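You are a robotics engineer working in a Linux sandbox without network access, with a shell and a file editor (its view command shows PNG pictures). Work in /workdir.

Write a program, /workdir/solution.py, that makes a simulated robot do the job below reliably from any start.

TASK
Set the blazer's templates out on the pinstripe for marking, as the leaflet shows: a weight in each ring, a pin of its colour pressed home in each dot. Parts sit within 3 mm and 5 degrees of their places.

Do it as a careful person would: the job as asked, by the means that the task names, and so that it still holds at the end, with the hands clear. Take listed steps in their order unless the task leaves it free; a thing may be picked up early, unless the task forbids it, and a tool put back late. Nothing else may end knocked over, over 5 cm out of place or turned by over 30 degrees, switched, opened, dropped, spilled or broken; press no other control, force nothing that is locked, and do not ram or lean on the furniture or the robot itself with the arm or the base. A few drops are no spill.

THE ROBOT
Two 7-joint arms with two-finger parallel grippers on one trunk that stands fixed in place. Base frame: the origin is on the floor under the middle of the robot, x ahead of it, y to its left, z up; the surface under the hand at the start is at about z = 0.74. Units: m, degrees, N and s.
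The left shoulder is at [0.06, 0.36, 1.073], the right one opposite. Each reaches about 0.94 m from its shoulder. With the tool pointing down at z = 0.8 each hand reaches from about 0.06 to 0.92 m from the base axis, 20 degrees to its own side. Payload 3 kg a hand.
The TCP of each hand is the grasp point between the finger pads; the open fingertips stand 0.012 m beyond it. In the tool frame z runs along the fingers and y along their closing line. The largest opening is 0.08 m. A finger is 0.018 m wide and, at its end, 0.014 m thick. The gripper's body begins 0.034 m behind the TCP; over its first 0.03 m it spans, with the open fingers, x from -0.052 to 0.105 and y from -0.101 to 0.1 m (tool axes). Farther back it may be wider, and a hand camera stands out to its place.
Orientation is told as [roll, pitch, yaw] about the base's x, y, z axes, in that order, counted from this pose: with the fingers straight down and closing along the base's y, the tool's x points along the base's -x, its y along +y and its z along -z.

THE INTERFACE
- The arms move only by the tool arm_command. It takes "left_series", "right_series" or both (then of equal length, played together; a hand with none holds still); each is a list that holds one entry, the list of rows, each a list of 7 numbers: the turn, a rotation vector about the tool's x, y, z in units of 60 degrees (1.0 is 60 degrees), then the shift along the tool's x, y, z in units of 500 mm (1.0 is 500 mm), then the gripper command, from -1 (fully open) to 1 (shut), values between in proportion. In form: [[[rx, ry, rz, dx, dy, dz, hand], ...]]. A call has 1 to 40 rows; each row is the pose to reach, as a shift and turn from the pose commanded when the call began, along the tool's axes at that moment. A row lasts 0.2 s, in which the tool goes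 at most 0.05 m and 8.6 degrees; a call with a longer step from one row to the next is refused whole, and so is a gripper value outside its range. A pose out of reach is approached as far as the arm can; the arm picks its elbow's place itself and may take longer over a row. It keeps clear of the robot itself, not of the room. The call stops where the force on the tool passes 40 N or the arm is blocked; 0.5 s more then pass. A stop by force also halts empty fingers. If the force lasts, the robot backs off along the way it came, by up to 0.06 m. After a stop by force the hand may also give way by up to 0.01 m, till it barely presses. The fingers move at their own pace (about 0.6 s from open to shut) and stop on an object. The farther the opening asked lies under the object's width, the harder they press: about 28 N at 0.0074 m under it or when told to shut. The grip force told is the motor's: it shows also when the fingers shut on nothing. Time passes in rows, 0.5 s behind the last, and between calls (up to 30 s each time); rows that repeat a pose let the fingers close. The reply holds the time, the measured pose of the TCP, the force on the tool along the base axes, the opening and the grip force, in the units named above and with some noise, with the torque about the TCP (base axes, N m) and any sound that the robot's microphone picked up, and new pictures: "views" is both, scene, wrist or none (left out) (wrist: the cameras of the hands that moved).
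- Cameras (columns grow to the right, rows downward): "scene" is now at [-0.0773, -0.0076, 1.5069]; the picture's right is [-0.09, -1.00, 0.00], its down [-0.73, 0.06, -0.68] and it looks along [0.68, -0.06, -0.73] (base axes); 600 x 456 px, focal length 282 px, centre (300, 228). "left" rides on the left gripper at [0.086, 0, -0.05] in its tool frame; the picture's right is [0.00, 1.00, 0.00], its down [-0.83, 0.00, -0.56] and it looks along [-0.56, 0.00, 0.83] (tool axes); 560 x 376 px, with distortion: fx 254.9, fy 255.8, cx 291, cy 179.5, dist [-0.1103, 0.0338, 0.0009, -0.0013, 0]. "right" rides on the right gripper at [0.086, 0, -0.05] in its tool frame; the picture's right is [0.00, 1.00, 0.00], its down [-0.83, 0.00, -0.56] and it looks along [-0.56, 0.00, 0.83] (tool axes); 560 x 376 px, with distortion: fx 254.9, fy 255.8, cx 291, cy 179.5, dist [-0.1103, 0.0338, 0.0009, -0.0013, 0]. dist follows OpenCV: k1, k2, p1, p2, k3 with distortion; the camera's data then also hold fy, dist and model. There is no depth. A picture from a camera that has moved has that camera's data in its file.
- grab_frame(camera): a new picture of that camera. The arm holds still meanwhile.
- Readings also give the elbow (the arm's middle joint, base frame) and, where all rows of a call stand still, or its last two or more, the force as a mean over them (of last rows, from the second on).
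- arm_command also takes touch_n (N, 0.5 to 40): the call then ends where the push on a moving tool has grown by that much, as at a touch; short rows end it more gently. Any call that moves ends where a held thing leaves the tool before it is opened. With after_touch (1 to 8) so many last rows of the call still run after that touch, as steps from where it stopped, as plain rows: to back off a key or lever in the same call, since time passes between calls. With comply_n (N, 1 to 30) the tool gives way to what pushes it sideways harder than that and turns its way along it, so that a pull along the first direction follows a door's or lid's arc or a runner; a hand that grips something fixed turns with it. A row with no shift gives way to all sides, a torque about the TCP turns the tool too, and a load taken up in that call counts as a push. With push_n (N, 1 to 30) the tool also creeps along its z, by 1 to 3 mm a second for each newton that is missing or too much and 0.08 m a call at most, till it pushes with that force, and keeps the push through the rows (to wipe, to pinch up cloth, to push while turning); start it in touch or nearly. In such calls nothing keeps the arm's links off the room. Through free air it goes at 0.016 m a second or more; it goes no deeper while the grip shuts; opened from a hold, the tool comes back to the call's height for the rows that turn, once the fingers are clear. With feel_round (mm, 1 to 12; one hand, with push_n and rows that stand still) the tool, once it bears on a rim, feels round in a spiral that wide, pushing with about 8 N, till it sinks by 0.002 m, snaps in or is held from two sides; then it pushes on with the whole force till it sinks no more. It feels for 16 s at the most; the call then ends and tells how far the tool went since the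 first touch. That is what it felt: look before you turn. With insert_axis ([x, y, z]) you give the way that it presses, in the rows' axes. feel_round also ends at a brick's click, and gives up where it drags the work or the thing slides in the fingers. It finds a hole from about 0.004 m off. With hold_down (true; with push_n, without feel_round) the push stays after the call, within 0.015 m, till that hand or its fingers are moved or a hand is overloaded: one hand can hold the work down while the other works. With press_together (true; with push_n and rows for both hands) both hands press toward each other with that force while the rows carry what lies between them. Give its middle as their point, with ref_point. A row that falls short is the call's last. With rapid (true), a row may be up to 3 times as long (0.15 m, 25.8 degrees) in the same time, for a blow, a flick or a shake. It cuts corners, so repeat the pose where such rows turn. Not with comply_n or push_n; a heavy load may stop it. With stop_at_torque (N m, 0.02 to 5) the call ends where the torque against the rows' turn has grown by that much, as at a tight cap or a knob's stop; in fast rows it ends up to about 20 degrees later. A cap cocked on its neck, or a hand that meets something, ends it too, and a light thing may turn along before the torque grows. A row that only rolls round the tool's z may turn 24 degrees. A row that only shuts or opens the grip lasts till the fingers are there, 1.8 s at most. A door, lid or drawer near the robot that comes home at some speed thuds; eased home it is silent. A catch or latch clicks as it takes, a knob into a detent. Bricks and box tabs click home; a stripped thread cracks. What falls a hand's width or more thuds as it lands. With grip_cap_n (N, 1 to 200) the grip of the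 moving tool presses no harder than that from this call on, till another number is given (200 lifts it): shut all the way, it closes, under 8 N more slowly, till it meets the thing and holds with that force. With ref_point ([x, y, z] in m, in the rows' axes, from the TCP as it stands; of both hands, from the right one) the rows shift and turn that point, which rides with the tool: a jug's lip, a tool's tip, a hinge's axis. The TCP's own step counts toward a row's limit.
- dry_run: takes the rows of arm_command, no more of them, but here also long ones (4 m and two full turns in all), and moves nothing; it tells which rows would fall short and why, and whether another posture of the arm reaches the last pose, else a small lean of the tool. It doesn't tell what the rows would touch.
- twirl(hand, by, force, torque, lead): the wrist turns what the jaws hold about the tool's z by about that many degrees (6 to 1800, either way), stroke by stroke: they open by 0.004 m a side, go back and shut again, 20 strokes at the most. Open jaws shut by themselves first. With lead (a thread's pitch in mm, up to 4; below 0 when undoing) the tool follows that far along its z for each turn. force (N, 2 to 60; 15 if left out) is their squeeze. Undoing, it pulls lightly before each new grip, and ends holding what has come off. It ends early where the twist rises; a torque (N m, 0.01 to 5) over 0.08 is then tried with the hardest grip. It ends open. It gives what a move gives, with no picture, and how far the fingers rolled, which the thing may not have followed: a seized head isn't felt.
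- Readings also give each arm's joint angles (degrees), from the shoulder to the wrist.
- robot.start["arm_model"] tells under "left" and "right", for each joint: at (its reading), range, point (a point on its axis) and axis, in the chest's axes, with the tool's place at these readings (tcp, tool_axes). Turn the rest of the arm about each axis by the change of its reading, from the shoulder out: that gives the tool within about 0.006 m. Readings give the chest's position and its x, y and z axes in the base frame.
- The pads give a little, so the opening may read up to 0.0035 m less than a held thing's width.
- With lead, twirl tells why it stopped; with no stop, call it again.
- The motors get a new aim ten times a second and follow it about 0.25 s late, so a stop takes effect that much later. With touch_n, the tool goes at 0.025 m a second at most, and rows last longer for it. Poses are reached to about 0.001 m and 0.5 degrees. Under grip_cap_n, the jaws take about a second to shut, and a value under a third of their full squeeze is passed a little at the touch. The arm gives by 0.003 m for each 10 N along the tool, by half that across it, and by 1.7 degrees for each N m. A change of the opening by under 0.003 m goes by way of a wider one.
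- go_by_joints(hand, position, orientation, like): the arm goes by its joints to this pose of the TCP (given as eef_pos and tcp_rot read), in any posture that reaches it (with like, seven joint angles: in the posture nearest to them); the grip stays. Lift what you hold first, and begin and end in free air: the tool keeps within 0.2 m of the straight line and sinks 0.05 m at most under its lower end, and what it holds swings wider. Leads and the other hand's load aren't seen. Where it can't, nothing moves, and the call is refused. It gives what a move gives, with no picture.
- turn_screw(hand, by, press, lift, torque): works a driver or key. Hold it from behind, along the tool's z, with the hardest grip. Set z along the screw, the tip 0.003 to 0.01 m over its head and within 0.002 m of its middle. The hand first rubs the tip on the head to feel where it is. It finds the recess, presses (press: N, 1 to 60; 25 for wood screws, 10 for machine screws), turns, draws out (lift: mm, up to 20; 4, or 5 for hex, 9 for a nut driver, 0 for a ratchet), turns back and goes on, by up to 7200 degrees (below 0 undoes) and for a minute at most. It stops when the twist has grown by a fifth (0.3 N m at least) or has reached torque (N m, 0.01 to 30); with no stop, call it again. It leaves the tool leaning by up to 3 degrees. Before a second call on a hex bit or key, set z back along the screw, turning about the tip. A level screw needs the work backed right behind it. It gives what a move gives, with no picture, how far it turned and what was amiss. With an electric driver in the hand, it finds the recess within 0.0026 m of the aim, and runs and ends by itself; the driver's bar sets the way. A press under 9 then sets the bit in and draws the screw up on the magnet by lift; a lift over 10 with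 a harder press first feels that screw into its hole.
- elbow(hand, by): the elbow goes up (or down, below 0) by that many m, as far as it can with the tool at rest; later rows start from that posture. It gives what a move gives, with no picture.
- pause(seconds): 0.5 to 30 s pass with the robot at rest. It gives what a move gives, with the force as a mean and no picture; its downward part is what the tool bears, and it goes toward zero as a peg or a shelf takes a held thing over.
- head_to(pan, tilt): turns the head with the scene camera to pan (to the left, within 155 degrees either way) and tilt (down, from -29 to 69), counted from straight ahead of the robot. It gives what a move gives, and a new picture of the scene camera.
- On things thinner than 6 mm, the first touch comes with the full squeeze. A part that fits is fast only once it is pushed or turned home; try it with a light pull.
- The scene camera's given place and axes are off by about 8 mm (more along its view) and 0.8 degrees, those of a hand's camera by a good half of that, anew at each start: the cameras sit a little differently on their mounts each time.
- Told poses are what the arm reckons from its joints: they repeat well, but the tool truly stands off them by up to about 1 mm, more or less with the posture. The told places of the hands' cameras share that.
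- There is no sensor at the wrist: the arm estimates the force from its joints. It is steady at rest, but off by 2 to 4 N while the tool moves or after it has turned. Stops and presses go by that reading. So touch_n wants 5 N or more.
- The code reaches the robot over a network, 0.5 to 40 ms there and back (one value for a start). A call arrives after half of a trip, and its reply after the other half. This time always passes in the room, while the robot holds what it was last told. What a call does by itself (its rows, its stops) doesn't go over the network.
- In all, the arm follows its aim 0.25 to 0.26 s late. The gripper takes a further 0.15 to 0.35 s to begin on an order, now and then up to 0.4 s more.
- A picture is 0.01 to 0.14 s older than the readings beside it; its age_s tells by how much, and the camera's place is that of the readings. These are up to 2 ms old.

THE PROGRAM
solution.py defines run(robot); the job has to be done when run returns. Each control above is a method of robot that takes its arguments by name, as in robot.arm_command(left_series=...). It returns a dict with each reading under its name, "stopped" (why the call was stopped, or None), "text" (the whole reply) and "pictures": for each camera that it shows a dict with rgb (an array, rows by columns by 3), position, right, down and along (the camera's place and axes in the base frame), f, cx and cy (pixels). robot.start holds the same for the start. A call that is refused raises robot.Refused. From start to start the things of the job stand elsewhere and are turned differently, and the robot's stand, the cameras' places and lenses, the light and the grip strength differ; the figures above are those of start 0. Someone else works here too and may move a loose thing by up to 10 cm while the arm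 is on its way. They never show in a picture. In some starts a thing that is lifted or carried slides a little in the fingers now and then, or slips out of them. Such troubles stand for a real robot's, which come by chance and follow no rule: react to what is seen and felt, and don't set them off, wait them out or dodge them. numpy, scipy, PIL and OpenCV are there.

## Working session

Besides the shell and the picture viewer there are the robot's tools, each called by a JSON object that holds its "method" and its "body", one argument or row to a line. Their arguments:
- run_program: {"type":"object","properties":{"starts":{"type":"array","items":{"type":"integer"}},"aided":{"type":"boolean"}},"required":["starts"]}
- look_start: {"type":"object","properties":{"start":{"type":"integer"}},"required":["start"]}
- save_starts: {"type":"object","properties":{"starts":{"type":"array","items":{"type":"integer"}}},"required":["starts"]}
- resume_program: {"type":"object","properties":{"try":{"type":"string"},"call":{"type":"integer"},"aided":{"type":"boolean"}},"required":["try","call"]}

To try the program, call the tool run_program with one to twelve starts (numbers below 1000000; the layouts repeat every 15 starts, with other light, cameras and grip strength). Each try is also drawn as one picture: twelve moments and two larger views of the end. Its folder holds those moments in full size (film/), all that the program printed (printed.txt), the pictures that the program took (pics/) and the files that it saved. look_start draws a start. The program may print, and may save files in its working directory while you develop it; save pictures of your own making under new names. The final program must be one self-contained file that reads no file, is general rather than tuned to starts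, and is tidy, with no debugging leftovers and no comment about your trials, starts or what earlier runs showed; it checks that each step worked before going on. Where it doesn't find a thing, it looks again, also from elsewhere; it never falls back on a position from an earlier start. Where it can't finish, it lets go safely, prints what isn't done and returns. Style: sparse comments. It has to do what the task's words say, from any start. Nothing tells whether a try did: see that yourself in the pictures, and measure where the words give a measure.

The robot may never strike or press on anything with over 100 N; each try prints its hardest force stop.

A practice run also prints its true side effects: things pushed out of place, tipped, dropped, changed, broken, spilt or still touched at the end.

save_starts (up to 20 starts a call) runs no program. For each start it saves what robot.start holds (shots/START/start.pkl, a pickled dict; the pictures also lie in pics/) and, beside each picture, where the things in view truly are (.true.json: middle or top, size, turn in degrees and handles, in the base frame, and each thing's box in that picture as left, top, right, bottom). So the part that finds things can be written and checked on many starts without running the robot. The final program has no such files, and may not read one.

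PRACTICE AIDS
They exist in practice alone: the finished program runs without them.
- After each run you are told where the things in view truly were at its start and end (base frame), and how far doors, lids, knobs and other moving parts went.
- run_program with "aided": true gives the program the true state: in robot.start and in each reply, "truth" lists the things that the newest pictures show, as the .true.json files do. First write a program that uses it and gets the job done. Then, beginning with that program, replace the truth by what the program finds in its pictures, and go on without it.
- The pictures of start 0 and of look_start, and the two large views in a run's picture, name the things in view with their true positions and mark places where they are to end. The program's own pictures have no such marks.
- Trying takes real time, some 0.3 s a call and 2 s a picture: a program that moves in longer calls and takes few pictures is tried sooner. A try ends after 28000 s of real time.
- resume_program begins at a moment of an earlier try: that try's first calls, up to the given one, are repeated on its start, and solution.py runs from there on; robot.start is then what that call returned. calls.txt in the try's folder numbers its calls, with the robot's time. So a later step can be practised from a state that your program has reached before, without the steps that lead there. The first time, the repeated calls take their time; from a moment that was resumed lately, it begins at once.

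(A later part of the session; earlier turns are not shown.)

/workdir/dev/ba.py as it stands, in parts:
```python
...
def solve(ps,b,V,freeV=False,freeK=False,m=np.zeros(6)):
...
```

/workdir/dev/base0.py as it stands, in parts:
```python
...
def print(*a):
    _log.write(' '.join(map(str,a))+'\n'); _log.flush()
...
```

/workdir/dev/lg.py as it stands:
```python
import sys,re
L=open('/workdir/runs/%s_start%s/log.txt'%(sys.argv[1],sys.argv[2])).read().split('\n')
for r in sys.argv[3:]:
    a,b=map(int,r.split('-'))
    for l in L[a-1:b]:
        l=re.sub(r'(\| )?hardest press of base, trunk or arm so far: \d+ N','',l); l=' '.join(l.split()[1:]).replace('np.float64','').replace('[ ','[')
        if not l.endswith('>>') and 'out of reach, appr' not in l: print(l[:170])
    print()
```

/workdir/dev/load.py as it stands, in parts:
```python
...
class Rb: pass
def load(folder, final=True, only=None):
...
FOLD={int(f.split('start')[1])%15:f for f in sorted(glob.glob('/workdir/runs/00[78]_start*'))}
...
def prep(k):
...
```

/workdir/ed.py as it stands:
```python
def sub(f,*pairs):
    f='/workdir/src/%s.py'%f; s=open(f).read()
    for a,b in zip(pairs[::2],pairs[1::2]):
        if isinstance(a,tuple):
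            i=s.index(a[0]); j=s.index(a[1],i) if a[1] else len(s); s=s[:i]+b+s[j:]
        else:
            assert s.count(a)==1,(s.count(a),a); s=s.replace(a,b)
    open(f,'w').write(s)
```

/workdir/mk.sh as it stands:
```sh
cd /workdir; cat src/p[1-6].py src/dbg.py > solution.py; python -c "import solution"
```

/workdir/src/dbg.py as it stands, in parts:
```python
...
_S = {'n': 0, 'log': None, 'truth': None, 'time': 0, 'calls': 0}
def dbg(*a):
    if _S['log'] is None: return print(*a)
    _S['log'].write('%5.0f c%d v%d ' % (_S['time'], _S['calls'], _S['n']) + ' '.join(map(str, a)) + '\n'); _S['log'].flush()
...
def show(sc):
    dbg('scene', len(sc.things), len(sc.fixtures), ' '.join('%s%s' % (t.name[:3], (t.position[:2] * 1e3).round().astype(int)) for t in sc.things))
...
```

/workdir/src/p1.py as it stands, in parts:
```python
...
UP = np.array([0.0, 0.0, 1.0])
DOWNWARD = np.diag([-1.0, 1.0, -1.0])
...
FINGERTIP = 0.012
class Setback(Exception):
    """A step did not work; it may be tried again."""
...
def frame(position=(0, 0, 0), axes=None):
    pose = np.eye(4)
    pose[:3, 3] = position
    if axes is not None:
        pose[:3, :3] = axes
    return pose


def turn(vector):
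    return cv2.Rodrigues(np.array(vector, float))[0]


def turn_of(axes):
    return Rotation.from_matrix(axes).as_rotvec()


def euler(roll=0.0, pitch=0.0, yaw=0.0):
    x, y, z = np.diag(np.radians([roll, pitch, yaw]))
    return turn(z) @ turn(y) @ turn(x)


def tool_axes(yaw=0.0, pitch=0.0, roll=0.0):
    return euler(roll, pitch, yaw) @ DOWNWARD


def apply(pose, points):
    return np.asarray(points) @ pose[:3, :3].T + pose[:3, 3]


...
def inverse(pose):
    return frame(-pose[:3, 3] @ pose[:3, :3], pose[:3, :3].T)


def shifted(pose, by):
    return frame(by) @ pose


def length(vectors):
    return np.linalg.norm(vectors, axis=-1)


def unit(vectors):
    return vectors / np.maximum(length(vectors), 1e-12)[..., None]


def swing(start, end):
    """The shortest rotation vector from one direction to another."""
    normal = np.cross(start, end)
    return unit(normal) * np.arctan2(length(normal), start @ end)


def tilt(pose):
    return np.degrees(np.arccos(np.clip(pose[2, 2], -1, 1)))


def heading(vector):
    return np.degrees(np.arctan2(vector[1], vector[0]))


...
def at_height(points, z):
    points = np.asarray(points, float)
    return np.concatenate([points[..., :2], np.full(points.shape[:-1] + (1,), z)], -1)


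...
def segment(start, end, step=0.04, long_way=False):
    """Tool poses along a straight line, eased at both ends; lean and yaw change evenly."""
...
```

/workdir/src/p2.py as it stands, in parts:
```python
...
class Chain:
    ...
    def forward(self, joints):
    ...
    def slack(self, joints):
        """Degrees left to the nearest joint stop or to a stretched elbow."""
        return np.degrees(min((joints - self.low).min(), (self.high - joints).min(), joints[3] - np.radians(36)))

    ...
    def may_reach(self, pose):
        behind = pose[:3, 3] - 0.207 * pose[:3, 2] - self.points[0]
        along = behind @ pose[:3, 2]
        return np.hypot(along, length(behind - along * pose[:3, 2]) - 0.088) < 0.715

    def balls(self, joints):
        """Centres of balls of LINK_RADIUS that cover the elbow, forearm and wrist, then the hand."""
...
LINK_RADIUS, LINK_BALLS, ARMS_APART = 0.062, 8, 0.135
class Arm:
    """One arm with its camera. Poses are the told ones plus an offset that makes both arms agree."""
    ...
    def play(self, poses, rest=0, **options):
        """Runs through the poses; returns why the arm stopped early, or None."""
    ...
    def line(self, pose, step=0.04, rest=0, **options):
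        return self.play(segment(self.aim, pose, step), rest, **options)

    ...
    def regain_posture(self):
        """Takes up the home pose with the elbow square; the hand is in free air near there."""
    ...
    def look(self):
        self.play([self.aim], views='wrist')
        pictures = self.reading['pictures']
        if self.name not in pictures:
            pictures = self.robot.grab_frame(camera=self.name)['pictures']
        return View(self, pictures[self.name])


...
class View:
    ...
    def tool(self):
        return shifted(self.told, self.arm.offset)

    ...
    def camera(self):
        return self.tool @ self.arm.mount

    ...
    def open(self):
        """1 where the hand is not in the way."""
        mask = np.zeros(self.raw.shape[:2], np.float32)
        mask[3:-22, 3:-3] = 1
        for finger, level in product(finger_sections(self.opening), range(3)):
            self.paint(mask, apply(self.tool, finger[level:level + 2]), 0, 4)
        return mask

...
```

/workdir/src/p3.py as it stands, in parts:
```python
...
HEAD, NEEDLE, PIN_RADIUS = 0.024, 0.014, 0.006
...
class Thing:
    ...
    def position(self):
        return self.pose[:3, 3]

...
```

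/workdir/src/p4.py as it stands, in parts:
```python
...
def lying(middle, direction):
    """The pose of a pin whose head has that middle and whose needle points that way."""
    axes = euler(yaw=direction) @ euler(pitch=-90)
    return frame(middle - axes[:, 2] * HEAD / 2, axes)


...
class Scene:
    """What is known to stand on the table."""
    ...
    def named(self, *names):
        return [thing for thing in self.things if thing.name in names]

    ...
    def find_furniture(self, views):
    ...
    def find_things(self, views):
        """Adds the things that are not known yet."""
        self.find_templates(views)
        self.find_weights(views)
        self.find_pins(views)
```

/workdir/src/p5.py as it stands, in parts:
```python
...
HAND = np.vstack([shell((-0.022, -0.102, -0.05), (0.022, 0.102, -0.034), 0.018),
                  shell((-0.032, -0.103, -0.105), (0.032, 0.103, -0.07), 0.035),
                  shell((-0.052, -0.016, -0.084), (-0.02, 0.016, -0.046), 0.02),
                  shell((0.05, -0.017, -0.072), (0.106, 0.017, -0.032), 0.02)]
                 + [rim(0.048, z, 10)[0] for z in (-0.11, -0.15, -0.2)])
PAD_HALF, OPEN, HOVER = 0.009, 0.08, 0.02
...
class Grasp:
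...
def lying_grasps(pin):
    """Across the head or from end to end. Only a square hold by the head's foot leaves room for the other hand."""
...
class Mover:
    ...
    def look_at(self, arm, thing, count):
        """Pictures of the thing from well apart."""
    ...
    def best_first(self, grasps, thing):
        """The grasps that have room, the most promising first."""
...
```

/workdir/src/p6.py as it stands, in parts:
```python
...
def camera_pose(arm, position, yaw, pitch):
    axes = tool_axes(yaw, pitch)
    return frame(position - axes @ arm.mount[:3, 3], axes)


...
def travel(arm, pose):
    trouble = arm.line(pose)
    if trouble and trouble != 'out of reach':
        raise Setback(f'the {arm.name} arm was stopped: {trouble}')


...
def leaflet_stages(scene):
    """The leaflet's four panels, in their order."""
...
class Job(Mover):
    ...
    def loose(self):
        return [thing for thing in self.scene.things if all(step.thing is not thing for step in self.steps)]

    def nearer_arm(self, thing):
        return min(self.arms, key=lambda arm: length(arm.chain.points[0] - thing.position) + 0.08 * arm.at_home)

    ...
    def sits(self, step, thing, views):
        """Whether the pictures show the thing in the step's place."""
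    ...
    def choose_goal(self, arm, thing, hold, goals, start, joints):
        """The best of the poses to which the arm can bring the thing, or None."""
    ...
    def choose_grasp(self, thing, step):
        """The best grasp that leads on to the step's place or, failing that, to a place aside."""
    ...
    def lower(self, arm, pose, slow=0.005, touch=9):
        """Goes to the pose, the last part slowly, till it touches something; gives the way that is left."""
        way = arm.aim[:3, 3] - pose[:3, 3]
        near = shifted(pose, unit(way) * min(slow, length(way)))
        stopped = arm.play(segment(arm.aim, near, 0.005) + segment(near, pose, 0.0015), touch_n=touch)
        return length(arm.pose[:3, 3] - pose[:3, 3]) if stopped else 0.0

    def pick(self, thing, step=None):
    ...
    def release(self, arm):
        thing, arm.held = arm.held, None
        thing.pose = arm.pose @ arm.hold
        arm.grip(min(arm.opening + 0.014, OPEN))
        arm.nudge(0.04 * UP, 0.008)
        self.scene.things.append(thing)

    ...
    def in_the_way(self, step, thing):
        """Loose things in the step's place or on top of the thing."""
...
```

```bash
cd /workdir && cat > /tmp/e3.py <<'E'
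import sys; sys.path.insert(0,'/workdir')
from ed import sub
sub('p2', ('    def follow(self, joints, poses):', '    def may_reach'), '''    def miss(self, joints, pose):
        """The tool's way to the pose, and how each joint moves the tool."""
        now, points, directions = self.forward(joints)
        error = np.r_[pose[:3, 3] - now[:3, 3], cv2.Rodrigues(pose[:3, :3] @ now[:3, :3].T)[0][:, 0]]
        return error, np.hstack([np.cross(directions, now[:3, 3] - points), directions]).T

    def follow(self, joints, poses):
        """The postures that rows of these poses lead through, or None where the arm can't keep to them."""
        least, postures = min(3.0, self.slack(joints) - 2), [joints]
        for pose in poses:
            for _ in range(8):
                error, jacobian = self.miss(joints, pose)
                if length(error) < 3e-4:
                    break
                joints = joints + jacobian.T @ np.linalg.solve(jacobian @ jacobian.T + 1e-6 * np.eye(6), error)
            else:
                return None
            if self.slack(joints) < least or abs(joints - postures[-1]).max() > 0.4:
                return None
            postures.append(joints)
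        return postures

    def posture(self, pose, slack=6):
        """The joint angles that reach the pose with the elbow up, or None."""
        if not self.may_reach(pose):
            return None
        wrist = pose[:3, 3] - 0.207 * pose[:3, 2] - self.points[0]
        joints = np.radians([-self.side * heading(wrist), 30, 0, 105, 0, 45, -45])
        now, _, directions = self.forward(joints)
        joints[6] += turn_of(turn(swing(pose[:3, 2], now[:3, 2])) @ pose[:3, :3] @ now[:3, :3].T) @ directions[6]
        ease = np.array([1, 1, 0.05, 1, 0.3, 1, 1])
        for _ in range(25):
            error, jacobian = self.miss(joints, pose)
            step = -0.7 * joints * [0, 0, 1, 0, 1, 0, 0]
            step += ease * (jacobian.T @ np.linalg.solve(jacobian * ease @ jacobian.T + 1e-6 * np.eye(6),
                                                         error - jacobian @ step))
            if length(error) < 3e-4 and length(step) < 0.01:
                return joints if self.slack(joints) > slack else None
            joints = joints + step / max(1, 2 * abs(step).max())
        return None

''')
E
python /tmp/e3.py; sh mk.sh; cd dev; cat > t7.py <<'E'
from load import *
import time
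r=Rb(); r.start=pickle.load(open('/workdir/runs/012_start27/start.pkl','rb')); r.Refused=KeyError
arms=[Arm(r,'right'),Arm(r,'left')]
np.set_printoptions(precision=0)
hold = frame((HEAD + FINGERTIP - 0.011) * UP, euler(roll=180)); gh=frame([0,0,.007],euler(pitch=-90))
t=time.time()
for x,y,z,back in product((.45,),(0,.06),(.83,),(0,20,35)):
  print(x,y,z,back)
  for g in arms:
    tk=arms[g is arms[0]]
    offer=frame([x,y,z],euler(pitch=back)@tool_axes(-g.side*90,-45)); meet=offer@gh@inverse(hold)
    for a,p in ((g,offer),(tk,meet)):
        q=a.chain.posture(p)
        if q is None: print('  none'); continue
        f=a.chain.follow(q,segment(p,p@frame(-.12*UP),.02))
        print('  ',g.name[0],a.name[0],np.degrees(q),f and np.degrees(f[-1]),f and 'ymin %.2f'%min(a.chain.balls(j)[:,1].min() for j in f), 'low %.3f'%(apply(p,HAND)[:,2].min()-z))
t=time.time(); n=0
for yaw,p,x,y in product(range(-180,180,30),(0,25,48,-26),(.4,.6,.9),(-.5,-.2,.2)):
    n+=1; arms[0].chain.posture(frame([x,y,.76],tool_axes(yaw,p)))
print((time.time()-t)/n)
E
python t7.py
```

```text
0.45 0 0.83 0
   r r [  35.   21.    3.  134.   99.   34. -144.] [  30.    2.   -3.  146.   81.   39. -132.] ymin -0.37 low -0.052
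   r l [  33.   18.    2.  137.   96.   35. -143.] [  28.   -1.   -3.  148.   77.   41. -131.] ymin 0.05 low -0.040
   l l [  35.   21.    3.  134.   99.   34. -144.] [  30.    2.   -3.  146.   81.   39. -132.] ymin 0.02 low -0.052
   l r [  33.   18.    2.  137.   96.   35. -143.] [  28.   -1.   -3.  148.   77.   41. -131.] ymin -0.39 low -0.040
0.45 0 0.83 20
   r r [  29.   24.    4.  130.   78.   46. -117.] [  23.   11.   -3.  135.   65.   56. -110.] ymin -0.37 low -0.055
   r l [  27.   21.    3.  132.   76.   48. -116.] [  21.    9.   -3.  135.   62.   58. -110.] ymin 0.05 low -0.043
   l l [  29.   24.    4.  130.   79.   46. -117.] [  23.   11.   -3.  135.   65.   56. -110.] ymin 0.02 low -0.055
   l r [  27.   21.    3.  132.   76.   48. -116.] [  21.    9.   -3.  135.   62.   58. -110.] ymin -0.38 low -0.043
0.45 0 0.83 35
   r r [  25.   28.    4.  125.   70.   58. -103.] [ 19.  20.  -2. 124.  59.  69. -98.] ymin -0.37 low -0.053
   r l [  22.   26.    4.  126.   67.   60. -102.] [ 16.  19.  -2. 124.  57.  71. -98.] ymin 0.05 low -0.042
   l l [  25.   28.    4.  125.   70.   58. -103.] [ 19.  20.  -2. 124.  59.  69. -98.] ymin 0.02 low -0.053
   l r [  22.   26.    4.  126.   67.   60. -102.] [ 16.  19.  -2. 124.  57.  71. -98.] ymin -0.38 low -0.042
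0.45 0.06 0.83 0
   r r [  41.   25.    3.  127.  101.   30. -140.] [  36.    6.   -1.  141.   86.   35. -130.] ymin -0.35 low -0.052
   r l [  26.   14.    2.  142.   92.   38. -146.] [  20.   -4.   -5.  151.   71.   46. -133.] ymin 0.11 low -0.040
   l l [  29.   17.    2.  140.   95.   37. -147.] [  23.   -1.   -4.  150.   76.   44. -135.] ymin 0.08 low -0.052
   l r [  39.   22.    3.  130.   99.   31. -139.] [  35.    3.   -2.  143.   82.   37. -128.] ymin -0.36 low -0.040
0.45 0.06 0.83 20
   r r [  34.   28.    5.  124.   81.   43. -113.] [  29.   14.   -1.  130.   69.   53. -107.] ymin -0.34 low -0.055
   r l [  20.   18.    3.  137.   72.   51. -120.] [  14.    7.   -4.  137.   57.   62. -113.] ymin 0.11 low -0.043
   l l [  23.   21.    3.  135.   75.   49. -120.] [  17.    9.   -4.  137.   60.   60. -113.] ymin 0.08 low -0.055
   l r [  32.   25.    4.  126.   79.   45. -113.] [  27.   12.   -2.  132.   66.   55. -107.] ymin -0.36 low -0.043
0.45 0.06 0.83 35
   r r [ 30.  31.   5. 119.  72.  56. -99.] [ 24.  23.  -1. 121.  63.  66. -95.] ymin -0.34 low -0.053
   r l [  16.   24.    3.  130.   63.   62. -105.] [  10.   18.   -3.  126.   52.   74. -101.] ymin 0.11 low -0.042
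   l l [  19.   25.    4.  130.   66.   60. -106.] [  13.   18.   -3.  127.   55.   72. -101.] ymin 0.08 low -0.053
   l r [ 28.  29.   4. 121.  70.  57. -99.] [ 22.  21.  -1. 121.  61.  68. -95.] ymin -0.35 low -0.042
0.002121223343743218
```

```bash
cd /workdir && cat > /tmp/e4.py <<'E'
import sys; sys.path.insert(0,'/workdir')
from ed import sub
sub('p1', ('def segment(', None), '''def segment(start, end, step=0.04):
    """Tool poses along a straight line, eased at both ends."""
    shift, spin = end[:3, 3] - start[:3, 3], turn_of(end[:3, :3] @ start[:3, :3].T)
    count = max(1, int(np.ceil(max(length(shift) / step, np.degrees(length(spin)) / 8))))
    pace = np.r_[0.4, np.ones(count), 0.4] if count > 1 else np.ones(1)
    return [frame(start[:3, 3] + shift * part, turn(spin * part) @ start[:3, :3])
            for part in np.cumsum(pace) / pace.sum()]


''')
sub('p2', ('    def regain_posture(self):', '    def look('), '''    def swing_to(self, pose):
        """Goes through free air by the joints, ending with the elbow up."""
        posture = self.chain.posture(pose)
        if posture is None:
            raise Setback(f'a pose is beyond the {self.name} arm')
        try:
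            self.reading = self.robot.go_by_joints(
                hand=self.name, position=(pose[:3, 3] - self.offset).tolist(), like=np.degrees(posture).tolist(),
                orientation=Rotation.from_matrix(pose[:3, :3] @ DOWNWARD).as_euler('xyz', degrees=True).tolist())
        except self.robot.Refused as refusal:
            raise Setback(f'a move was refused: {refusal}') from refusal
        self.aim = self.pose
        jlog('J', self, pose, posture)  #DBG
        if self.reading['stopped']:
            raise Setback(f"the {self.name} arm was stopped: {self.reading['stopped']}")

''', '''            self.aim = part[-1]
''', '''            self.aim = part[-1]
            jlog('R', self, self.aim, self.joints)  #DBG
''')
sub('p5', ('    def follow(self, arm', '    def viewpoints'), '''    def links_clear(self, arm, postures):
        """Whether the links keep off the furniture and the other arm, or at least come no nearer."""
        other = self.other(arm)
        balls = np.array([arm.chain.balls(posture) for posture in postures])
        rooms = (self.scene.room(balls[:, :LINK_BALLS], self.scene.things, 0.1).min(1) - LINK_RADIUS,
                 length(balls[:, :, None] - other.chain.balls(other.joints)).min((1, 2)) - ARMS_APART)
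        return all(room.min() >= min(0, room[0] - 0.004) for room in rooms)

    def follow(self, arm, joints, start, end):
        """The posture after a straight line, or None if the arm can't go there."""
        postures = arm.chain.follow(joints, segment(start, end, 0.02))
        return postures[-1] if postures and self.links_clear(arm, postures) else None

    def can_swing(self, arm, start, end, width, load, but):
        """Whether the even turn of the joints from one posture to another is clear and not far off the straight line."""
        postures = np.linspace(start, end, 3 + int((abs(end - start) * [30, 30, 20, 30, 12, 12, 8]).max()))
        poses = np.array([arm.chain.forward(posture)[0] for posture in postures])
        way = poses[:, :3, 3] - poses[0, :3, 3]
        if length(np.cross(way, unit(way[-1]))).max() > 0.15 or way[:, 2].min() < min(0, way[-1, 2]) - 0.02:
            return False
        room = self.room(poses, width, load, but)
        return room.min() >= min(0.015, room[[0, -1]].min() - 0.002) and self.links_clear(arm, postures)

    def route(self, arm, start, joints, goal, width, load=None, but=()):
        """The stops on the way up, across and down to the goal, and the posture there; or None."""
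        if arm.chain.posture(goal) is None:
            return None
        needed = min(0.01, self.room([start, goal], width, load, but).min() - 0.001)
        for detour, height in product((0, 1, 2), (0.08, 0.12, 0.2)):
            z = self.scene.table + height
            first, last = (shifted(pose, (z - pose[2, 3]) * UP) if pose[2, 3] < z - 0.01 else pose
                           for pose in (start, goal))
            open_air = at_height(self.scene.board.position + [-0.08, arm.side * 0.1, 0], z + 0.04)
            stops = [first, *[frame(open_air, pose[:3, :3]) for pose in (start, goal)[2 - detour:]], last]
            postures = [self.follow(arm, joints, start, first)] + [arm.chain.posture(stop) for stop in stops[1:]]
            lines = segment(start, first, 0.012) + segment(last, goal, 0.012)
            if any(posture is None for posture in postures) or self.room(lines, width, load, but).min() < needed:
                continue
            end = self.follow(arm, postures[-1], last, goal)
            if end is not None and all(self.can_swing(arm, *leg, width, load, but)
                                       for leg in zip(postures, postures[1:])):
                return stops, end
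        return None

    def way_to(self, arm, goal, width=0.0):
        return self.route(arm, arm.aim, arm.joints, goal, width or max(arm.width, arm.opening), arm.load)

    def straight(self, arm, pose):
        trouble = None if np.allclose(arm.aim, pose, atol=0.004) else arm.line(pose, 0.025)
        if trouble:
            raise Setback(f'the {arm.name} arm was stopped: {trouble}')

    def go(self, arm, goal, width=0.0):
        way = self.way_to(arm, goal, width)
        if way is None:
            raise Setback(f'the {arm.name} arm finds no clear way')
        first, *stops = way[0]
        arm.width = width or arm.width
        self.straight(arm, first)
        for stop in stops:
            arm.swing_to(stop)
        self.straight(arm, goal)

    def park(self, *arms):
        for arm in arms:
            if not arm.at_home:
                other = self.other(arm)
                if not other.at_home and not self.way_to(arm, arm.home):
                    self.go(other, other.home)
                self.go(arm, arm.home)

    def take_turn(self, arm):
        self.park(self.other(arm))

''', "self.way_to(arm, pose, OPEN, ARMS_APART)", "self.way_to(arm, pose, OPEN)")
sub('p6', ('def travel(', 'def study_board'), '',
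"travel(arm, camera_pose(arm, np.array([x, arm.side * y, 1.04]), 0, 18))", "arm.swing_to(camera_pose(arm, np.array([x, arm.side * y, 1.04]), 0, 18))",
"travel(arm, frame(board[:3, 3] + [dx, arm.side * dy, dz], tool_axes(-arm.side * yaw, pitch)))", "arm.swing_to(frame(board[:3, 3] + [dx, arm.side * dy, dz], tool_axes(-arm.side * yaw, pitch)))",
'''            travel(arm, arm.home)
            return board''', '''            arm.swing_to(arm.home)
            return board''',
'''            travel(arm, arm.home)
            arm.regain_posture()
''', '''            arm.swing_to(arm.home)
''',
"self.way_to(arm, nearer, OPEN, ARMS_APART)", "self.way_to(arm, nearer, OPEN)",
'''        show(self.scene)  #DBG

    def survey''', '''        for arm in self.arms:
            arm.home[:2, 3] = 0.41, np.clip(arm.side * 0.5, self.scene.low[1] + 0.19, self.scene.high[1] - 0.12)
        show(self.scene)  #DBG

    def survey''',
"self.follow(arm, way[1], segment(above, option.pose))", "self.follow(arm, way[1], above, option.pose)",
"self.follow(grasp.arm, way[1], segment(above, grasp.pose))", "self.follow(grasp.arm, way[1], above, grasp.pose)",
"            grasp.cost += 0.15 * turning + self.doubt * self.chance.random()\n", '''            stretch = length(grasp.arm.chain.points[0] - thing.position)
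            grasp.cost += 0.15 * turning + 2 * stretch + self.doubt * self.chance.random()
''',
'''            for arm in self.arms:
                self.park(arm)
        for _ in range(3):''', '''            self.park(*self.arms)
        for _ in range(3):''',
'''        goal = self.choose_goal(arm, arm.held, arm.hold, goals, arm.aim, arm.joints)
''', '''        self.take_turn(arm)
        goal = self.choose_goal(arm, arm.held, arm.hold, goals, arm.aim, arm.joints)
''', '''        self.take_turn(arm)
        self.go(arm, shifted(goal @''', '''        self.go(arm, shifted(goal @''',
('        for height, ahead, y in product((0.08, 0.11, 0.15)', '        taker.line(meeting @ frame(-0.025'), '''        for height, y in product((0.085, 0.11, 0.15), (0, 0.06, -0.06)):
            offer = frame([self.scene.board.position[0] - 0.165, y, self.scene.table + height],
                          euler(pitch=20) @ tool_axes(-giver.side * 90, -45))
            meeting = offer @ giver.hold @ inverse(hold)
            if self.room([offer, meeting], 0.03).min() > 0.012 and self.way_to(giver, offer):
                break
        self.go(giver, offer)
        self.go(taker, meeting @ frame(-0.13 * UP), 0.034)
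''',
"giver.line(giver.aim @ frame(-0.13 * UP), 0.02)", "giver.line(giver.aim @ frame(-0.12 * UP), 0.02)",
'''        for arm in self.arms:
            self.park(arm)
        blocking''', '''        self.park(*self.arms)
        blocking''',
('        """The last resort', '    def start_afresh'), '''        """The last resort: sets down what is held right where it is."""
        for arm in self.arms:
            if arm.held and arm.opening > 0.007:
                self.lower(arm, frame(at_height(arm.aim[:3, 3], self.scene.table), arm.aim[:3, :3]))
                self.release(arm)
            arm.held = None

''',
'''            for arm in self.arms:
                self.park(arm)
        except''', '''            self.park(*self.arms)
        except''')
sub('dbg', 'def say(', '''def jlog(kind, arm, pose, like):
    if _S['log'] is None: return
    e = (arm.pose - pose)[:3, 3] * 1e3; w = np.degrees(turn_of(arm.pose[:3, :3] @ pose[:3, :3].T))
    with open('joints.txt', 'a') as f: f.write(' '.join([kind, arm.name, '%.1f' % _S['time'], str(_S['calls'])] + ['%.2f' % x for x in [*e, *w, *np.degrees(arm.joints), *np.degrees(like), *pose[:3, 3] * 1e3]]) + '\\n')
    if abs(arm.joints - like).max() > 0.15: dbg('POSTURE', np.degrees(arm.joints).round(), np.degrees(like).round())
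def say(''', "'stops so', 'taken')", "'stops so', 'taken', 'hardest press')")
E
python /tmp/e4.py; sh mk.sh; cat dev/t5.py;  python dev/lg.py 012 21 186-201 | cut -c1-160; python dev/lg.py 012 26 22-26 161-165;  python dev/lg.py 012 19 22-28;  python dev/lg.py 012 25 10-13; python dev/lg.py 012 21 128-130
```

```text
from load import *
import time
def scene_of(k):
    r,arms,V,T,b=prep(k); V=[v for v in V if v.n not in (1,12)]; S.dbg=lambda *a:0
    sc=Scene(b); sc.find_furniture([v for v in V if v.camera[2,3]>1.0]); sc.find_things(V)
    for a in arms.values():
        q=a.chain.follow(a.joints,segment(a.aim,a.home))[-1]*[0,1,0,1,0,1,0]; q=a.chain.follow(q,[a.home])[-1]
        a.reading=dict(a.reading); a.reading[a.name+'_joint angles']=np.degrees(q); a.aim=a.home
    return sc,Mover([arms['right'],arms['left']],sc)
if __name__=='__main__':
  for k in map(int,sys.argv[1:]) if sys.argv[1:] else sorted(FOLD):
    sc,m=scene_of(k); print('==',k,len(sc.things),len(sc.fixtures))
    for p in sc.named('red','blue','weight',*PATTERNS):
        t=time.time(); gen=knob_grasps if not isinstance(p,Pin) else standing_grasps if p.standing else lying_grasps
        G=[Grasp(a,*g) for g in gen(p) for a in m.arms if a.chain.may_reach(g[0])]
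        for g in G: g.cost+=2.5*(not g.ready)
        for i,g in enumerate(m.best_first(G,p)):
            w=m.way_to(g.arm,shifted(g.pose,.05*UP),g.width)
            if w and m.follow(g.arm,w[1],segment(w[0][-1],g.pose)) is not None:
                sk=abs(90-np.degrees(np.arccos(g.pose[:3,1]@p.pose[:3,2])))
                if g.cost>2.4 or i>3: print('  ',p.name,p.position[:2],g.arm.name,'cost %.1f room %.1f w %.0f skew %.0f lean %.0f'%(g.cost,g.room*1e3,g.width*1e3,sk,180-tilt(g.pose)),g.ready,i,'%.0fs'%(time.time()-t))
                break
        else: print('  NONE',p.name,p.position)
c592 v145 gripped 0.0152 [-1.1 -0.4 0.6] [-0.24 -1.14 -0.63]
c596 v146 in hand weight share 0.82 [-0.19 0. 26.37] [-0.87 -0.15 26.73] turn [-0. 0.07 0. ] @[660 1 794] t0 ERR [0.2 -0.3 -0.4] t0
c598 v146 laid 0.0 [0.6 0.6 1.7] [-1.49 -0.89 -0.56]
c604 v148 sits weight on the collar 2 share 0.73 [2.08 -3.79 -0.58] tilt 0.4 yaw 0.0 @[657 0 775] t0 ERR [0.2 0.1 -0.9] t0
c612 v152 sits weight on the collar 4 share 0.69 [2.15 -3.85 -0.58] tilt 0.4 yaw 0.0 @[657 0 775] t0 ERR [0.2 0. -0.9] t0
c612 v152 SETBACK Setback: the weight on the collar does not sit right.
c638 v162 scene 13 12 fla[662 -144] col[665 51] lap[550 -134] cuf[557 72] blu[652 -106] blu[562 30] red[666 100] red[540 -59] red[544 -98] wei[660 -186] wei[657
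c638 v162 ===== weight on the lapel
c639 v162 grasp weight left cost 0.1 room 14.9 w 40 yaw -50 lean 0 True
c641 v163 hover share 0.62 [-0.07 0.18 0. ] @[657 0 775] t0 ERR [0.2 -0.1 -0.7] t0
c644 v163 gripped 0.0152 [1. 1.2 2.6] [-1.26 -0.27 -0.72]
c648 v164 in hand weight share 0.76 [-0.65 0. 26.27] [-1.48 0.02 26.38] turn [0.04 -0.03 0. ] @[556 -183 792] t0 ERR [0.3 -0.9 -0.7] t0
c650 v164 laid 0.0 [-1. 0.4 4.5] [-2.1 0.46 -0.31]
c656 v166 sits weight on the lapel 2 share 0.72 [-1.04 -3.24 -0.31] tilt 0.3 yaw 0.0 @[555 -182 775] t0 ERR [-1.3 0.4 -0.6] t0
c664 v170 sits weight on the lapel 4 share 0.58 [-1.13 -3.5 -0.31] tilt 0.3 yaw 0.0 @[554 -181 775] t0 ERR [-1.5 0.5 -0.6] t0
c664 v170 SETBACK Setback: the weight on the lapel does not sit right.

c82 v28 ===== collar template
c84 v28 grasp collar left cost 0.0 room 26.0 w 40 yaw -0 lean 0 True
c86 v29 hover share 0.00 [0. 0. 0.] @[615 294 751] t0 ERR [-28.2 -82.2 0.8] y-7 t0
c86 v29 SETBACK Setback: the collar is no longer where it was.
c112 v39 scene 13 12 fla[661 -95] col[641 377] cuf[577 -421] lap[551 -268] wei[770 52] wei[788 195] wei[879 312] wei[780 303] red[512 -227] red[710 -321] red[728 -113] bl

c537 v137 in hand weight share 0.84 [-0.04 0. 27.63] [-0.55 0.07 27.8 ] turn [-0.01 -0.06 -0. ] @[559 -133 797] t0 ERR [0.1 -0.1 -0.7] t0
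c539 v137 laid 0.0 [1.5 -0.5 -3.4] [0.83 -0.41 1.63]
c545 v139 sits weight on the lapel 2 share 0.48 [0.1 0.24 1.63] tilt 0.1 yaw 0.0 @[558 -133 778] t0 ERR [0.1 0. 1.6] t0
c553 v143 sits weight on the lapel 4 share 0.52 [0.13 0.31 1.63] tilt 0.1 yaw 0.0 @[558 -133 778] t0 ERR [0.1 -0. 1.6] t0
c553 v143 SETBACK Setback: the weight on the lapel does not sit right.

c81 v26 hover share 0.99 [-0.04 -0.28 0. ] @[719 177 751] t0 ERR [0.3 -0.3 1.1] y-0 t0
c84 v26 gripped 0.0148 [0. -0.4 1.3] [0.29 0.22 -0.29]
c88 v27 in hand collar share 1.00 [0.26 0. 17.66] [0.12 0.1 18.28] turn [0.08 0.02 -0.03] @[661 -52 787] t0 ERR [-0.8 -0.7 0.3] y0 t0
c90 v27 >> stopped in row 5 (left hand): the force on the tool changed by as much as was asked; the commanded pose now lies on the row's line, as far along as the tool go
c90 v27 laid 0.015009648087491587 [-0.9 0.6 3.6] [-0.53 0.41 14.99]
c92 v28 SETBACK Setback: the collar slipped out.
c118 v38 scene 13 12 fla[662 -244] col[663 -50] lap[607 -414] cuf[557 -581] wei[758 -123] wei[770 31] wei[878 150] wei[825 285] red[884 -394] red[727 -331] red[722 21] bl

c47 v20 grasp flap left cost 0.0 room 26.0 w 40 yaw -10 lean 0 True
c49 v21 hover share 1.00 [0.11 -0.21 0. ] @[584 422 751] t0 ERR [-0.4 -0. 0.7] y-0 t0
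c52 v21 gripped 0.0147 [1.2 1.6 -0.5] [0.05 1.28 1.04]
c54 v21 SETBACK Setback: the flap cannot be brought there.

c402 v101 grasp red left cost 0.2 room 14.8 w 24 yaw -89 lean 0 True
c404 v102 hover share 0.00 [0. 0. 0.] @[439 109 746] t90 ERR [-24.6 -89.7 0.1] y2 t90
c404 v102 SETBACK Setback: the red is no longer where it was.
```

```bash
cd /workdir && cat > /tmp/e5.py <<'E'
import sys; sys.path.insert(0,'/workdir')
from ed import sub
sub('p6', ('    def lower(self', '    def pick('), '''    def lower(self, arm, pose):
        """Goes gently to the pose till it touches something, making up for the arm's lag; gives the way left."""
        near = shifted(pose, 0.014 * unit(arm.aim[:3, 3] - pose[:3, 3]))
        stopped = arm.line(near, 0.005, touch_n=9)
        if not stopped:
            lag = 0.7 * (near - arm.pose)[:3, 3]
            stopped = arm.play(segment(shifted(near, lag), shifted(pose, lag), 0.002), touch_n=9)
        return length(arm.pose[:3, 3] - pose[:3, 3]) if stopped else 0.0

''', "self.lower(arm, goal @ inverse(arm.hold), 0.014 if sheet else 0.006, 8)", "self.lower(arm, goal @ inverse(arm.hold))",
'''                if left < 0.003:
                    return self.release(arm)
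''', '''                if left < 0.003:
                    self.release(arm, goal)
                    return
''', '''    def release(self, arm):
        thing, arm.held = arm.held, None
        thing.pose = arm.pose @ arm.hold
''', '''    def release(self, arm, place):
        thing, arm.held = arm.held, None
        thing.pose = place
''', '''        self.release(arm)
        if isinstance(thing, Pin):''', '''        self.release(arm, goal)
        if isinstance(thing, Pin):''', '''                self.release(arm)
                pin.pose = goal
''', '''                self.release(arm, goal)
''', '''                self.release(arm)
            arm.held = None''', '''                self.release(arm, arm.pose @ arm.hold)
            arm.held = None''',
'''        self.park(*self.arms)
        blocking''', '''        there = not isinstance(thing, Pin) and length(thing.position - step.goal[:3, 3]) < 0.002
        if there and self.sits(step, thing, self.look_at(self.nearer_arm(thing), thing, 3)):
            step.thing = thing
            return
        self.park(*self.arms)
        blocking''')
E
python /tmp/e5.py; sh mk.sh; cat > dev/t5.py <<'E'
from load import *
import time
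def put(a,pose):
    a.reading=dict(a.reading); a.reading[a.name+'_joint angles']=np.degrees(a.chain.posture(pose)); a.aim=pose
def job_of(k):
    r,arms,V,T,b=prep(k); d=S.dbg; S.dbg=lambda *a:0
    f='/workdir/dev/sc%d.pkl'%k
    if os.path.exists(f): sc=pickle.load(open(f,'rb'))
    else:
        V=[v for v in V if v.n not in (1,12)]
        sc=Scene(b); sc.find_furniture([v for v in V if v.camera[2,3]>1.0]); sc.find_things(V)
        for t in sc.things: t.traces=None
        pickle.dump(sc,open(f,'wb'))
    S.dbg=d
    j=Job(r); j.arms=[arms['right'],arms['left']]; j.scene=sc; j.stages=leaflet_stages(sc); j.steps=sum(j.stages,[])
    for a in j.arms:
        a.home[:2, 3] = 0.41, np.clip(a.side * 0.5, sc.low[1] + 0.19, sc.high[1] - 0.12); put(a,a.home)
    return j
if __name__=='__main__':
  for k in map(int,sys.argv[1:]) if sys.argv[1:] else sorted(FOLD):
    j=job_of(k); sc=j.scene; print('==',k,len(sc.things)); S.dbg=lambda *a:0
    for st in j.steps:
        p=min([t for t in j.loose() if t.name==st.name],key=lambda t:length(t.position-st.goal[:3,3])); p.sure=True
        for o in j.in_the_way(st,p): o.pose=lying(np.array([.4,0,sc.table+.006]),0)
        t=time.time()
        try:
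            g=j.choose_grasp(p,st); t=time.time()-t
            sk=abs(90-np.degrees(np.arccos(g.pose[:3,1]@p.pose[:3,2])))
            if g.cost>7 or t>4 or not (g.ready or isinstance(p,Pin)): print('  ',p.name,p.position[:2],g.arm.name,'cost %.1f room %.1f w %.0f skew %.0f lean %.0f'%(g.cost,g.room*1e3,g.width*1e3,sk,180-tilt(g.pose)),g.ready,'%.0fs'%t)
        except Setback: print('  NONE',p.name,p.position,'%.0fs'%(time.time()-t))
        p.pose=st.goal; st.thing=p
E
cd dev; (python t5.py 1 2 3 4 5 6 7 > a.txt & python t5.py 8 9 10 11 12 13 14 > b.txt; wait); cat a.txt b.txt
```

```text
== 1 13
   blue [ 0.8  -0.12] right cost 13.5 room 2.8 w 38 skew 54 lean 10 False 3s
   red [0.8  0.12] left cost 8.2 room 3.5 w 50 skew 84 lean 10 False 2s
== 2 13
   flap [0.55 0.29] right cost 3.4 room 26.0 w 40 skew 0 lean 10 True 4s
   blue [ 0.9  -0.43] right cost 10.7 room 3.5 w 50 skew 78 lean 18 False 2s
   red [ 0.79 -0.21] right cost 7.8 room 4.6 w 50 skew 88 lean 10 False 3s
== 3 13
== 4 13
   flap [0.65 0.31] left cost 4.4 room 26.0 w 40 skew 0 lean 0 False 5s
   blue [ 0.77 -0.04] right cost 7.2 room 3.5 w 50 skew 88 lean 0 False 2s
   blue [ 0.86 -0.45] right cost 9.0 room 9.7 w 30 skew 18 lean 18 False 2s
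  NONE red [ 0.88 -0.39  0.75] 2s
== 5 13
   red [ 0.79 -0.03] right cost 9.0 room 3.4 w 50 skew 78 lean 10 False 2s
   red [ 0.73 -0.2 ] right cost 7.7 room 5.6 w 32 skew 24 lean 0 False 3s
   weight [0.78 0.08] left cost 4.9 room 11.6 w 40 skew 0 lean 0 False 1s
== 6 13
   blue [ 0.58 -0.53] right cost 10.7 room 3.9 w 32 skew 24 lean 18 False 2s
== 7 13
   flap [0.7  0.25] left cost 4.5 room 26.0 w 40 skew 0 lean 0 False 9s
== 8 13
   red [ 0.73 -0.17] right cost 7.9 room 2.7 w 50 skew 84 lean 0 False 2s
   red [ 0.88 -0.33] right cost 11.9 room 9.5 w 50 skew 84 lean 40 False 2s
== 9 13
   blue [ 0.74 -0.24] right cost 10.3 room 4.8 w 38 skew 54 lean 0 False 3s
   weight [ 0.9  -0.25] right cost 13.9 room 2.0 w 40 skew 0 lean 26 True 2s
== 10 13
   red [0.77 0.19] left cost 7.1 room 5.5 w 50 skew 84 lean 0 False 2s
   red [ 0.74 -0.06] right cost 13.2 room 4.1 w 49 skew 66 lean 10 False 5s
   red [0.75 0.07] left cost 8.1 room 2.7 w 50 skew 84 lean 0 False 3s
   weight [0.77 0.  ] right cost 8.4 room 3.0 w 40 skew 0 lean 30 True 1s
== 11 13
   red [ 0.73 -0.11] right cost 12.3 room 2.4 w 38 skew 54 lean 0 False 4s
== 12 13
   red [ 0.8  -0.01] right cost 16.4 room 0.2 w 50 skew 88 lean 10 False 3s
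   red [ 0.83 -0.25] right cost 7.3 room 4.9 w 50 skew 84 lean 0 False 2s
== 13 13
   red [ 0.76 -0.  ] right cost 7.2 room 5.9 w 50 skew 84 lean 0 False 2s
   red [ 0.87 -0.34] right cost 8.8 room 3.2 w 27 skew 12 lean 18 False 2s
== 14 13
   red [0.73 0.03] left cost 16.5 room 2.3 w 38 skew 54 lean 0 False 6s
```

```bash
cd /workdir/dev; cat > t8.py <<'E'
from t5 import *
k=int(sys.argv[1]); xy=np.array(sys.argv[2:4],float)
j=job_of(k); sc=j.scene
p=min(sc.things,key=lambda t:length(t.position[:2]-xy)); print(p.position*1e3,heading(p.pose[:3,2]),[(f.position*1e3,heading(f.pose[:3,0])) for f in sc.fixtures if isinstance(f,(Leaflet,Rack))])
for st in j.steps[:4]: sc.named(st.name)[0].pose=st.goal
sc.things=[t for t in sc.things if t is p or not isinstance(t,Pin)]
G=[Grasp(a,*g) for g in lying_grasps(p) for a in j.arms if a.chain.may_reach(g[0])]
seen=set()
for i,g in enumerate(j.best_first(G,p)):
    key=tuple(g.pose[:3,2].round(1))
    if key in seen: continue
    seen.add(key)
    a=g.arm; q=a.chain.posture(g.pose,-99); above=shifted(g.pose,.045*UP); w=j.way_to(a,above,g.width)
    f=w and j.follow(a,w[1],above,g.pose)
    sk=abs(90-np.degrees(np.arccos(g.pose[:3,1]@p.pose[:3,2])))
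    print(i,a.name,'cost %.1f room %.1f w %.0f skew %.0f'%(g.cost,g.room*1e3,g.width*1e3,sk),Rotation.from_matrix(g.pose[:3,:3]@DOWNWARD).as_euler('xyz',degrees=True).round(),q is not None and np.degrees(q).round(),w is not None,f is not None,'%.1f'%(j.room(segment(above,g.pose,.008),g.width,but=[p]).min()*1e3))
    if len(seen)>=int(sys.argv[4]): break
E
python t8.py 4 .88 -.39 10; python t8.py 12 .8 -.01 4; python t8.py 1 .8 -.12 3
```

```text
[ 883.89 -394.1   746.52] -10.829040615433659 [(array([ 827.31, -127.08,  740.33]), np.float64(-89.0)), (array([728.31, 574.92, 740.33]), np.float64(-91.0)), (array([ 774.31, -275.08,  760.33]), np.float64(-90.0))]
[797.82 -12.51 746.7 ] -84.23078949252788 [(array([827.12,  17.58, 740.17]), np.float64(-90.0)), (array([725.12, 728.58, 740.17]), np.float64(-90.0)), (array([ 774.62, -123.92,  760.17]), np.float64(-90.0))]
0 right cost 11.6 room 0.2 w 50 skew 88 [  0. -10.   6.] [26. 73. -1. 50. -4. 47. 22.] True True 0.2
[ 802.53 -120.27  746.83] -59.8975394048778 [(array([836.64,  -3.7 , 740.21]), np.float64(-89.0)), (array([725.64, 728.3 , 740.21]), np.float64(-90.0)), (array([ 775.14, -124.2 ,  760.21]), np.float64(-90.0))]
0 right cost 8.7 room 2.8 w 38 skew 54 [  0. -10.  -6.] [18. 64. -1. 68. -5. 39. 27.] True True 2.8
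```

```bash
cd /workdir/dev; cat > t9.py <<'E'
from t5 import *
j=job_of(4); sc=j.scene; S.PITCHES=(10,20,-10,-18,-26,30,40,48,56,64)
p=min(sc.things,key=lambda t:length(t.position[:2]-[.88,-.39]))
sc.things=[p]; a=j.arms[0]
G=[Grasp(a,*g) for g in lying_grasps(p) if a.chain.may_reach(g[0])]
R=np.concatenate([j.room([g.pose for g in G[i:i+200]],[g.width for g in G[i:i+200]],but=[p]) for i in range(0,len(G),200)])
seen=set()
for i in np.argsort(-R):
    g=G[i]; e=tuple(Rotation.from_matrix(g.pose[:3,:3]@DOWNWARD).as_euler('xyz',degrees=True).round().astype(int).tolist())
    if e[1:] in seen: continue
    seen.add(e[1:]); q=a.chain.posture(g.pose,-99); H=apply(g.pose,HAND)
    print(e,'room %.1f cost %.1f w %.0f'%(R[i]*1e3,g.cost,g.width*1e3),q is not None and np.degrees(q).round(),HAND[sc.room(H).argmin()],'low %.0f'%((H[:,2].min()-sc.table)*1e3))
    if len(seen)>11: break
E
python t9.py
```

```text
(0, 56, -119) room -5.7 cost 11.1 w 50 [-15.  83.  10.  40.  56.  57.  71.] [-0.01 -0.1  -0.03] low -2
(0, -18, 37) room -5.8 cost 12.2 w 35 [ -6.  76.   3.  46.  13.  46. -51.] [-0.02  0.07 -0.03] low 13
(0, -26, 31) room -8.8 cost 12.7 w 30 [ -7.  72.   5.  56.  20.  32. -53.] [-0.02  0.08 -0.03] low -1
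(0, 20, -149) room -10.2 cost 12.4 w 30 [  -6.   74.    3.   51.   14.   40. -226.] [ 0.02 -0.08 -0.03] low 40
(0, 48, -161) room -10.4 cost 11.2 w 34 [ -10.   71.   16.   63.   67.    7. -274.] [ 0.02 -0.08 -0.03] low 8
(0, 20, -143) room -11.5 cost 11.1 w 38 [  -6.   77.    3.   45.   15.   44. -232.] [ 0.11 -0.02 -0.03] low 40
(0, -18, 31) room -11.9 cost 10.1 w 37 [ -5.  75.   3.  48.  12.  43. -44.] [-0.02  0.08 -0.03] low 13
(0, 56, -167) room -12.4 cost 11.6 w 26 [ -25.   82.   27.   66.  -41.  -15. -181.] [ 0.02 -0.08 -0.03] low -2
(0, 48, -167) room -12.6 cost 10.4 w 26 [ -23.   75.   27.   74.  -14.   -8. -204.] [ 0.02 -0.08 -0.03] low 8
(5, 64, -167) room -15.3 cost 11.8 w 31 [  -9.   82.    1.   63.  -30.  -31. -165.] [ 0.02 -0.07 -0.03] low -11
(-5, 64, -173) room -15.3 cost 11.1 w 31 [ -15.   90.    5.   43.  -62.  -25. -136.] [ 0.02 -0.08 -0.03] low -11
(-5, 64, -179) room -15.3 cost 10.0 w 30 [  -9.   82.    1.   64.  -27.  -31. -162.] [ 0.02 -0.08 -0.03] low -11
```

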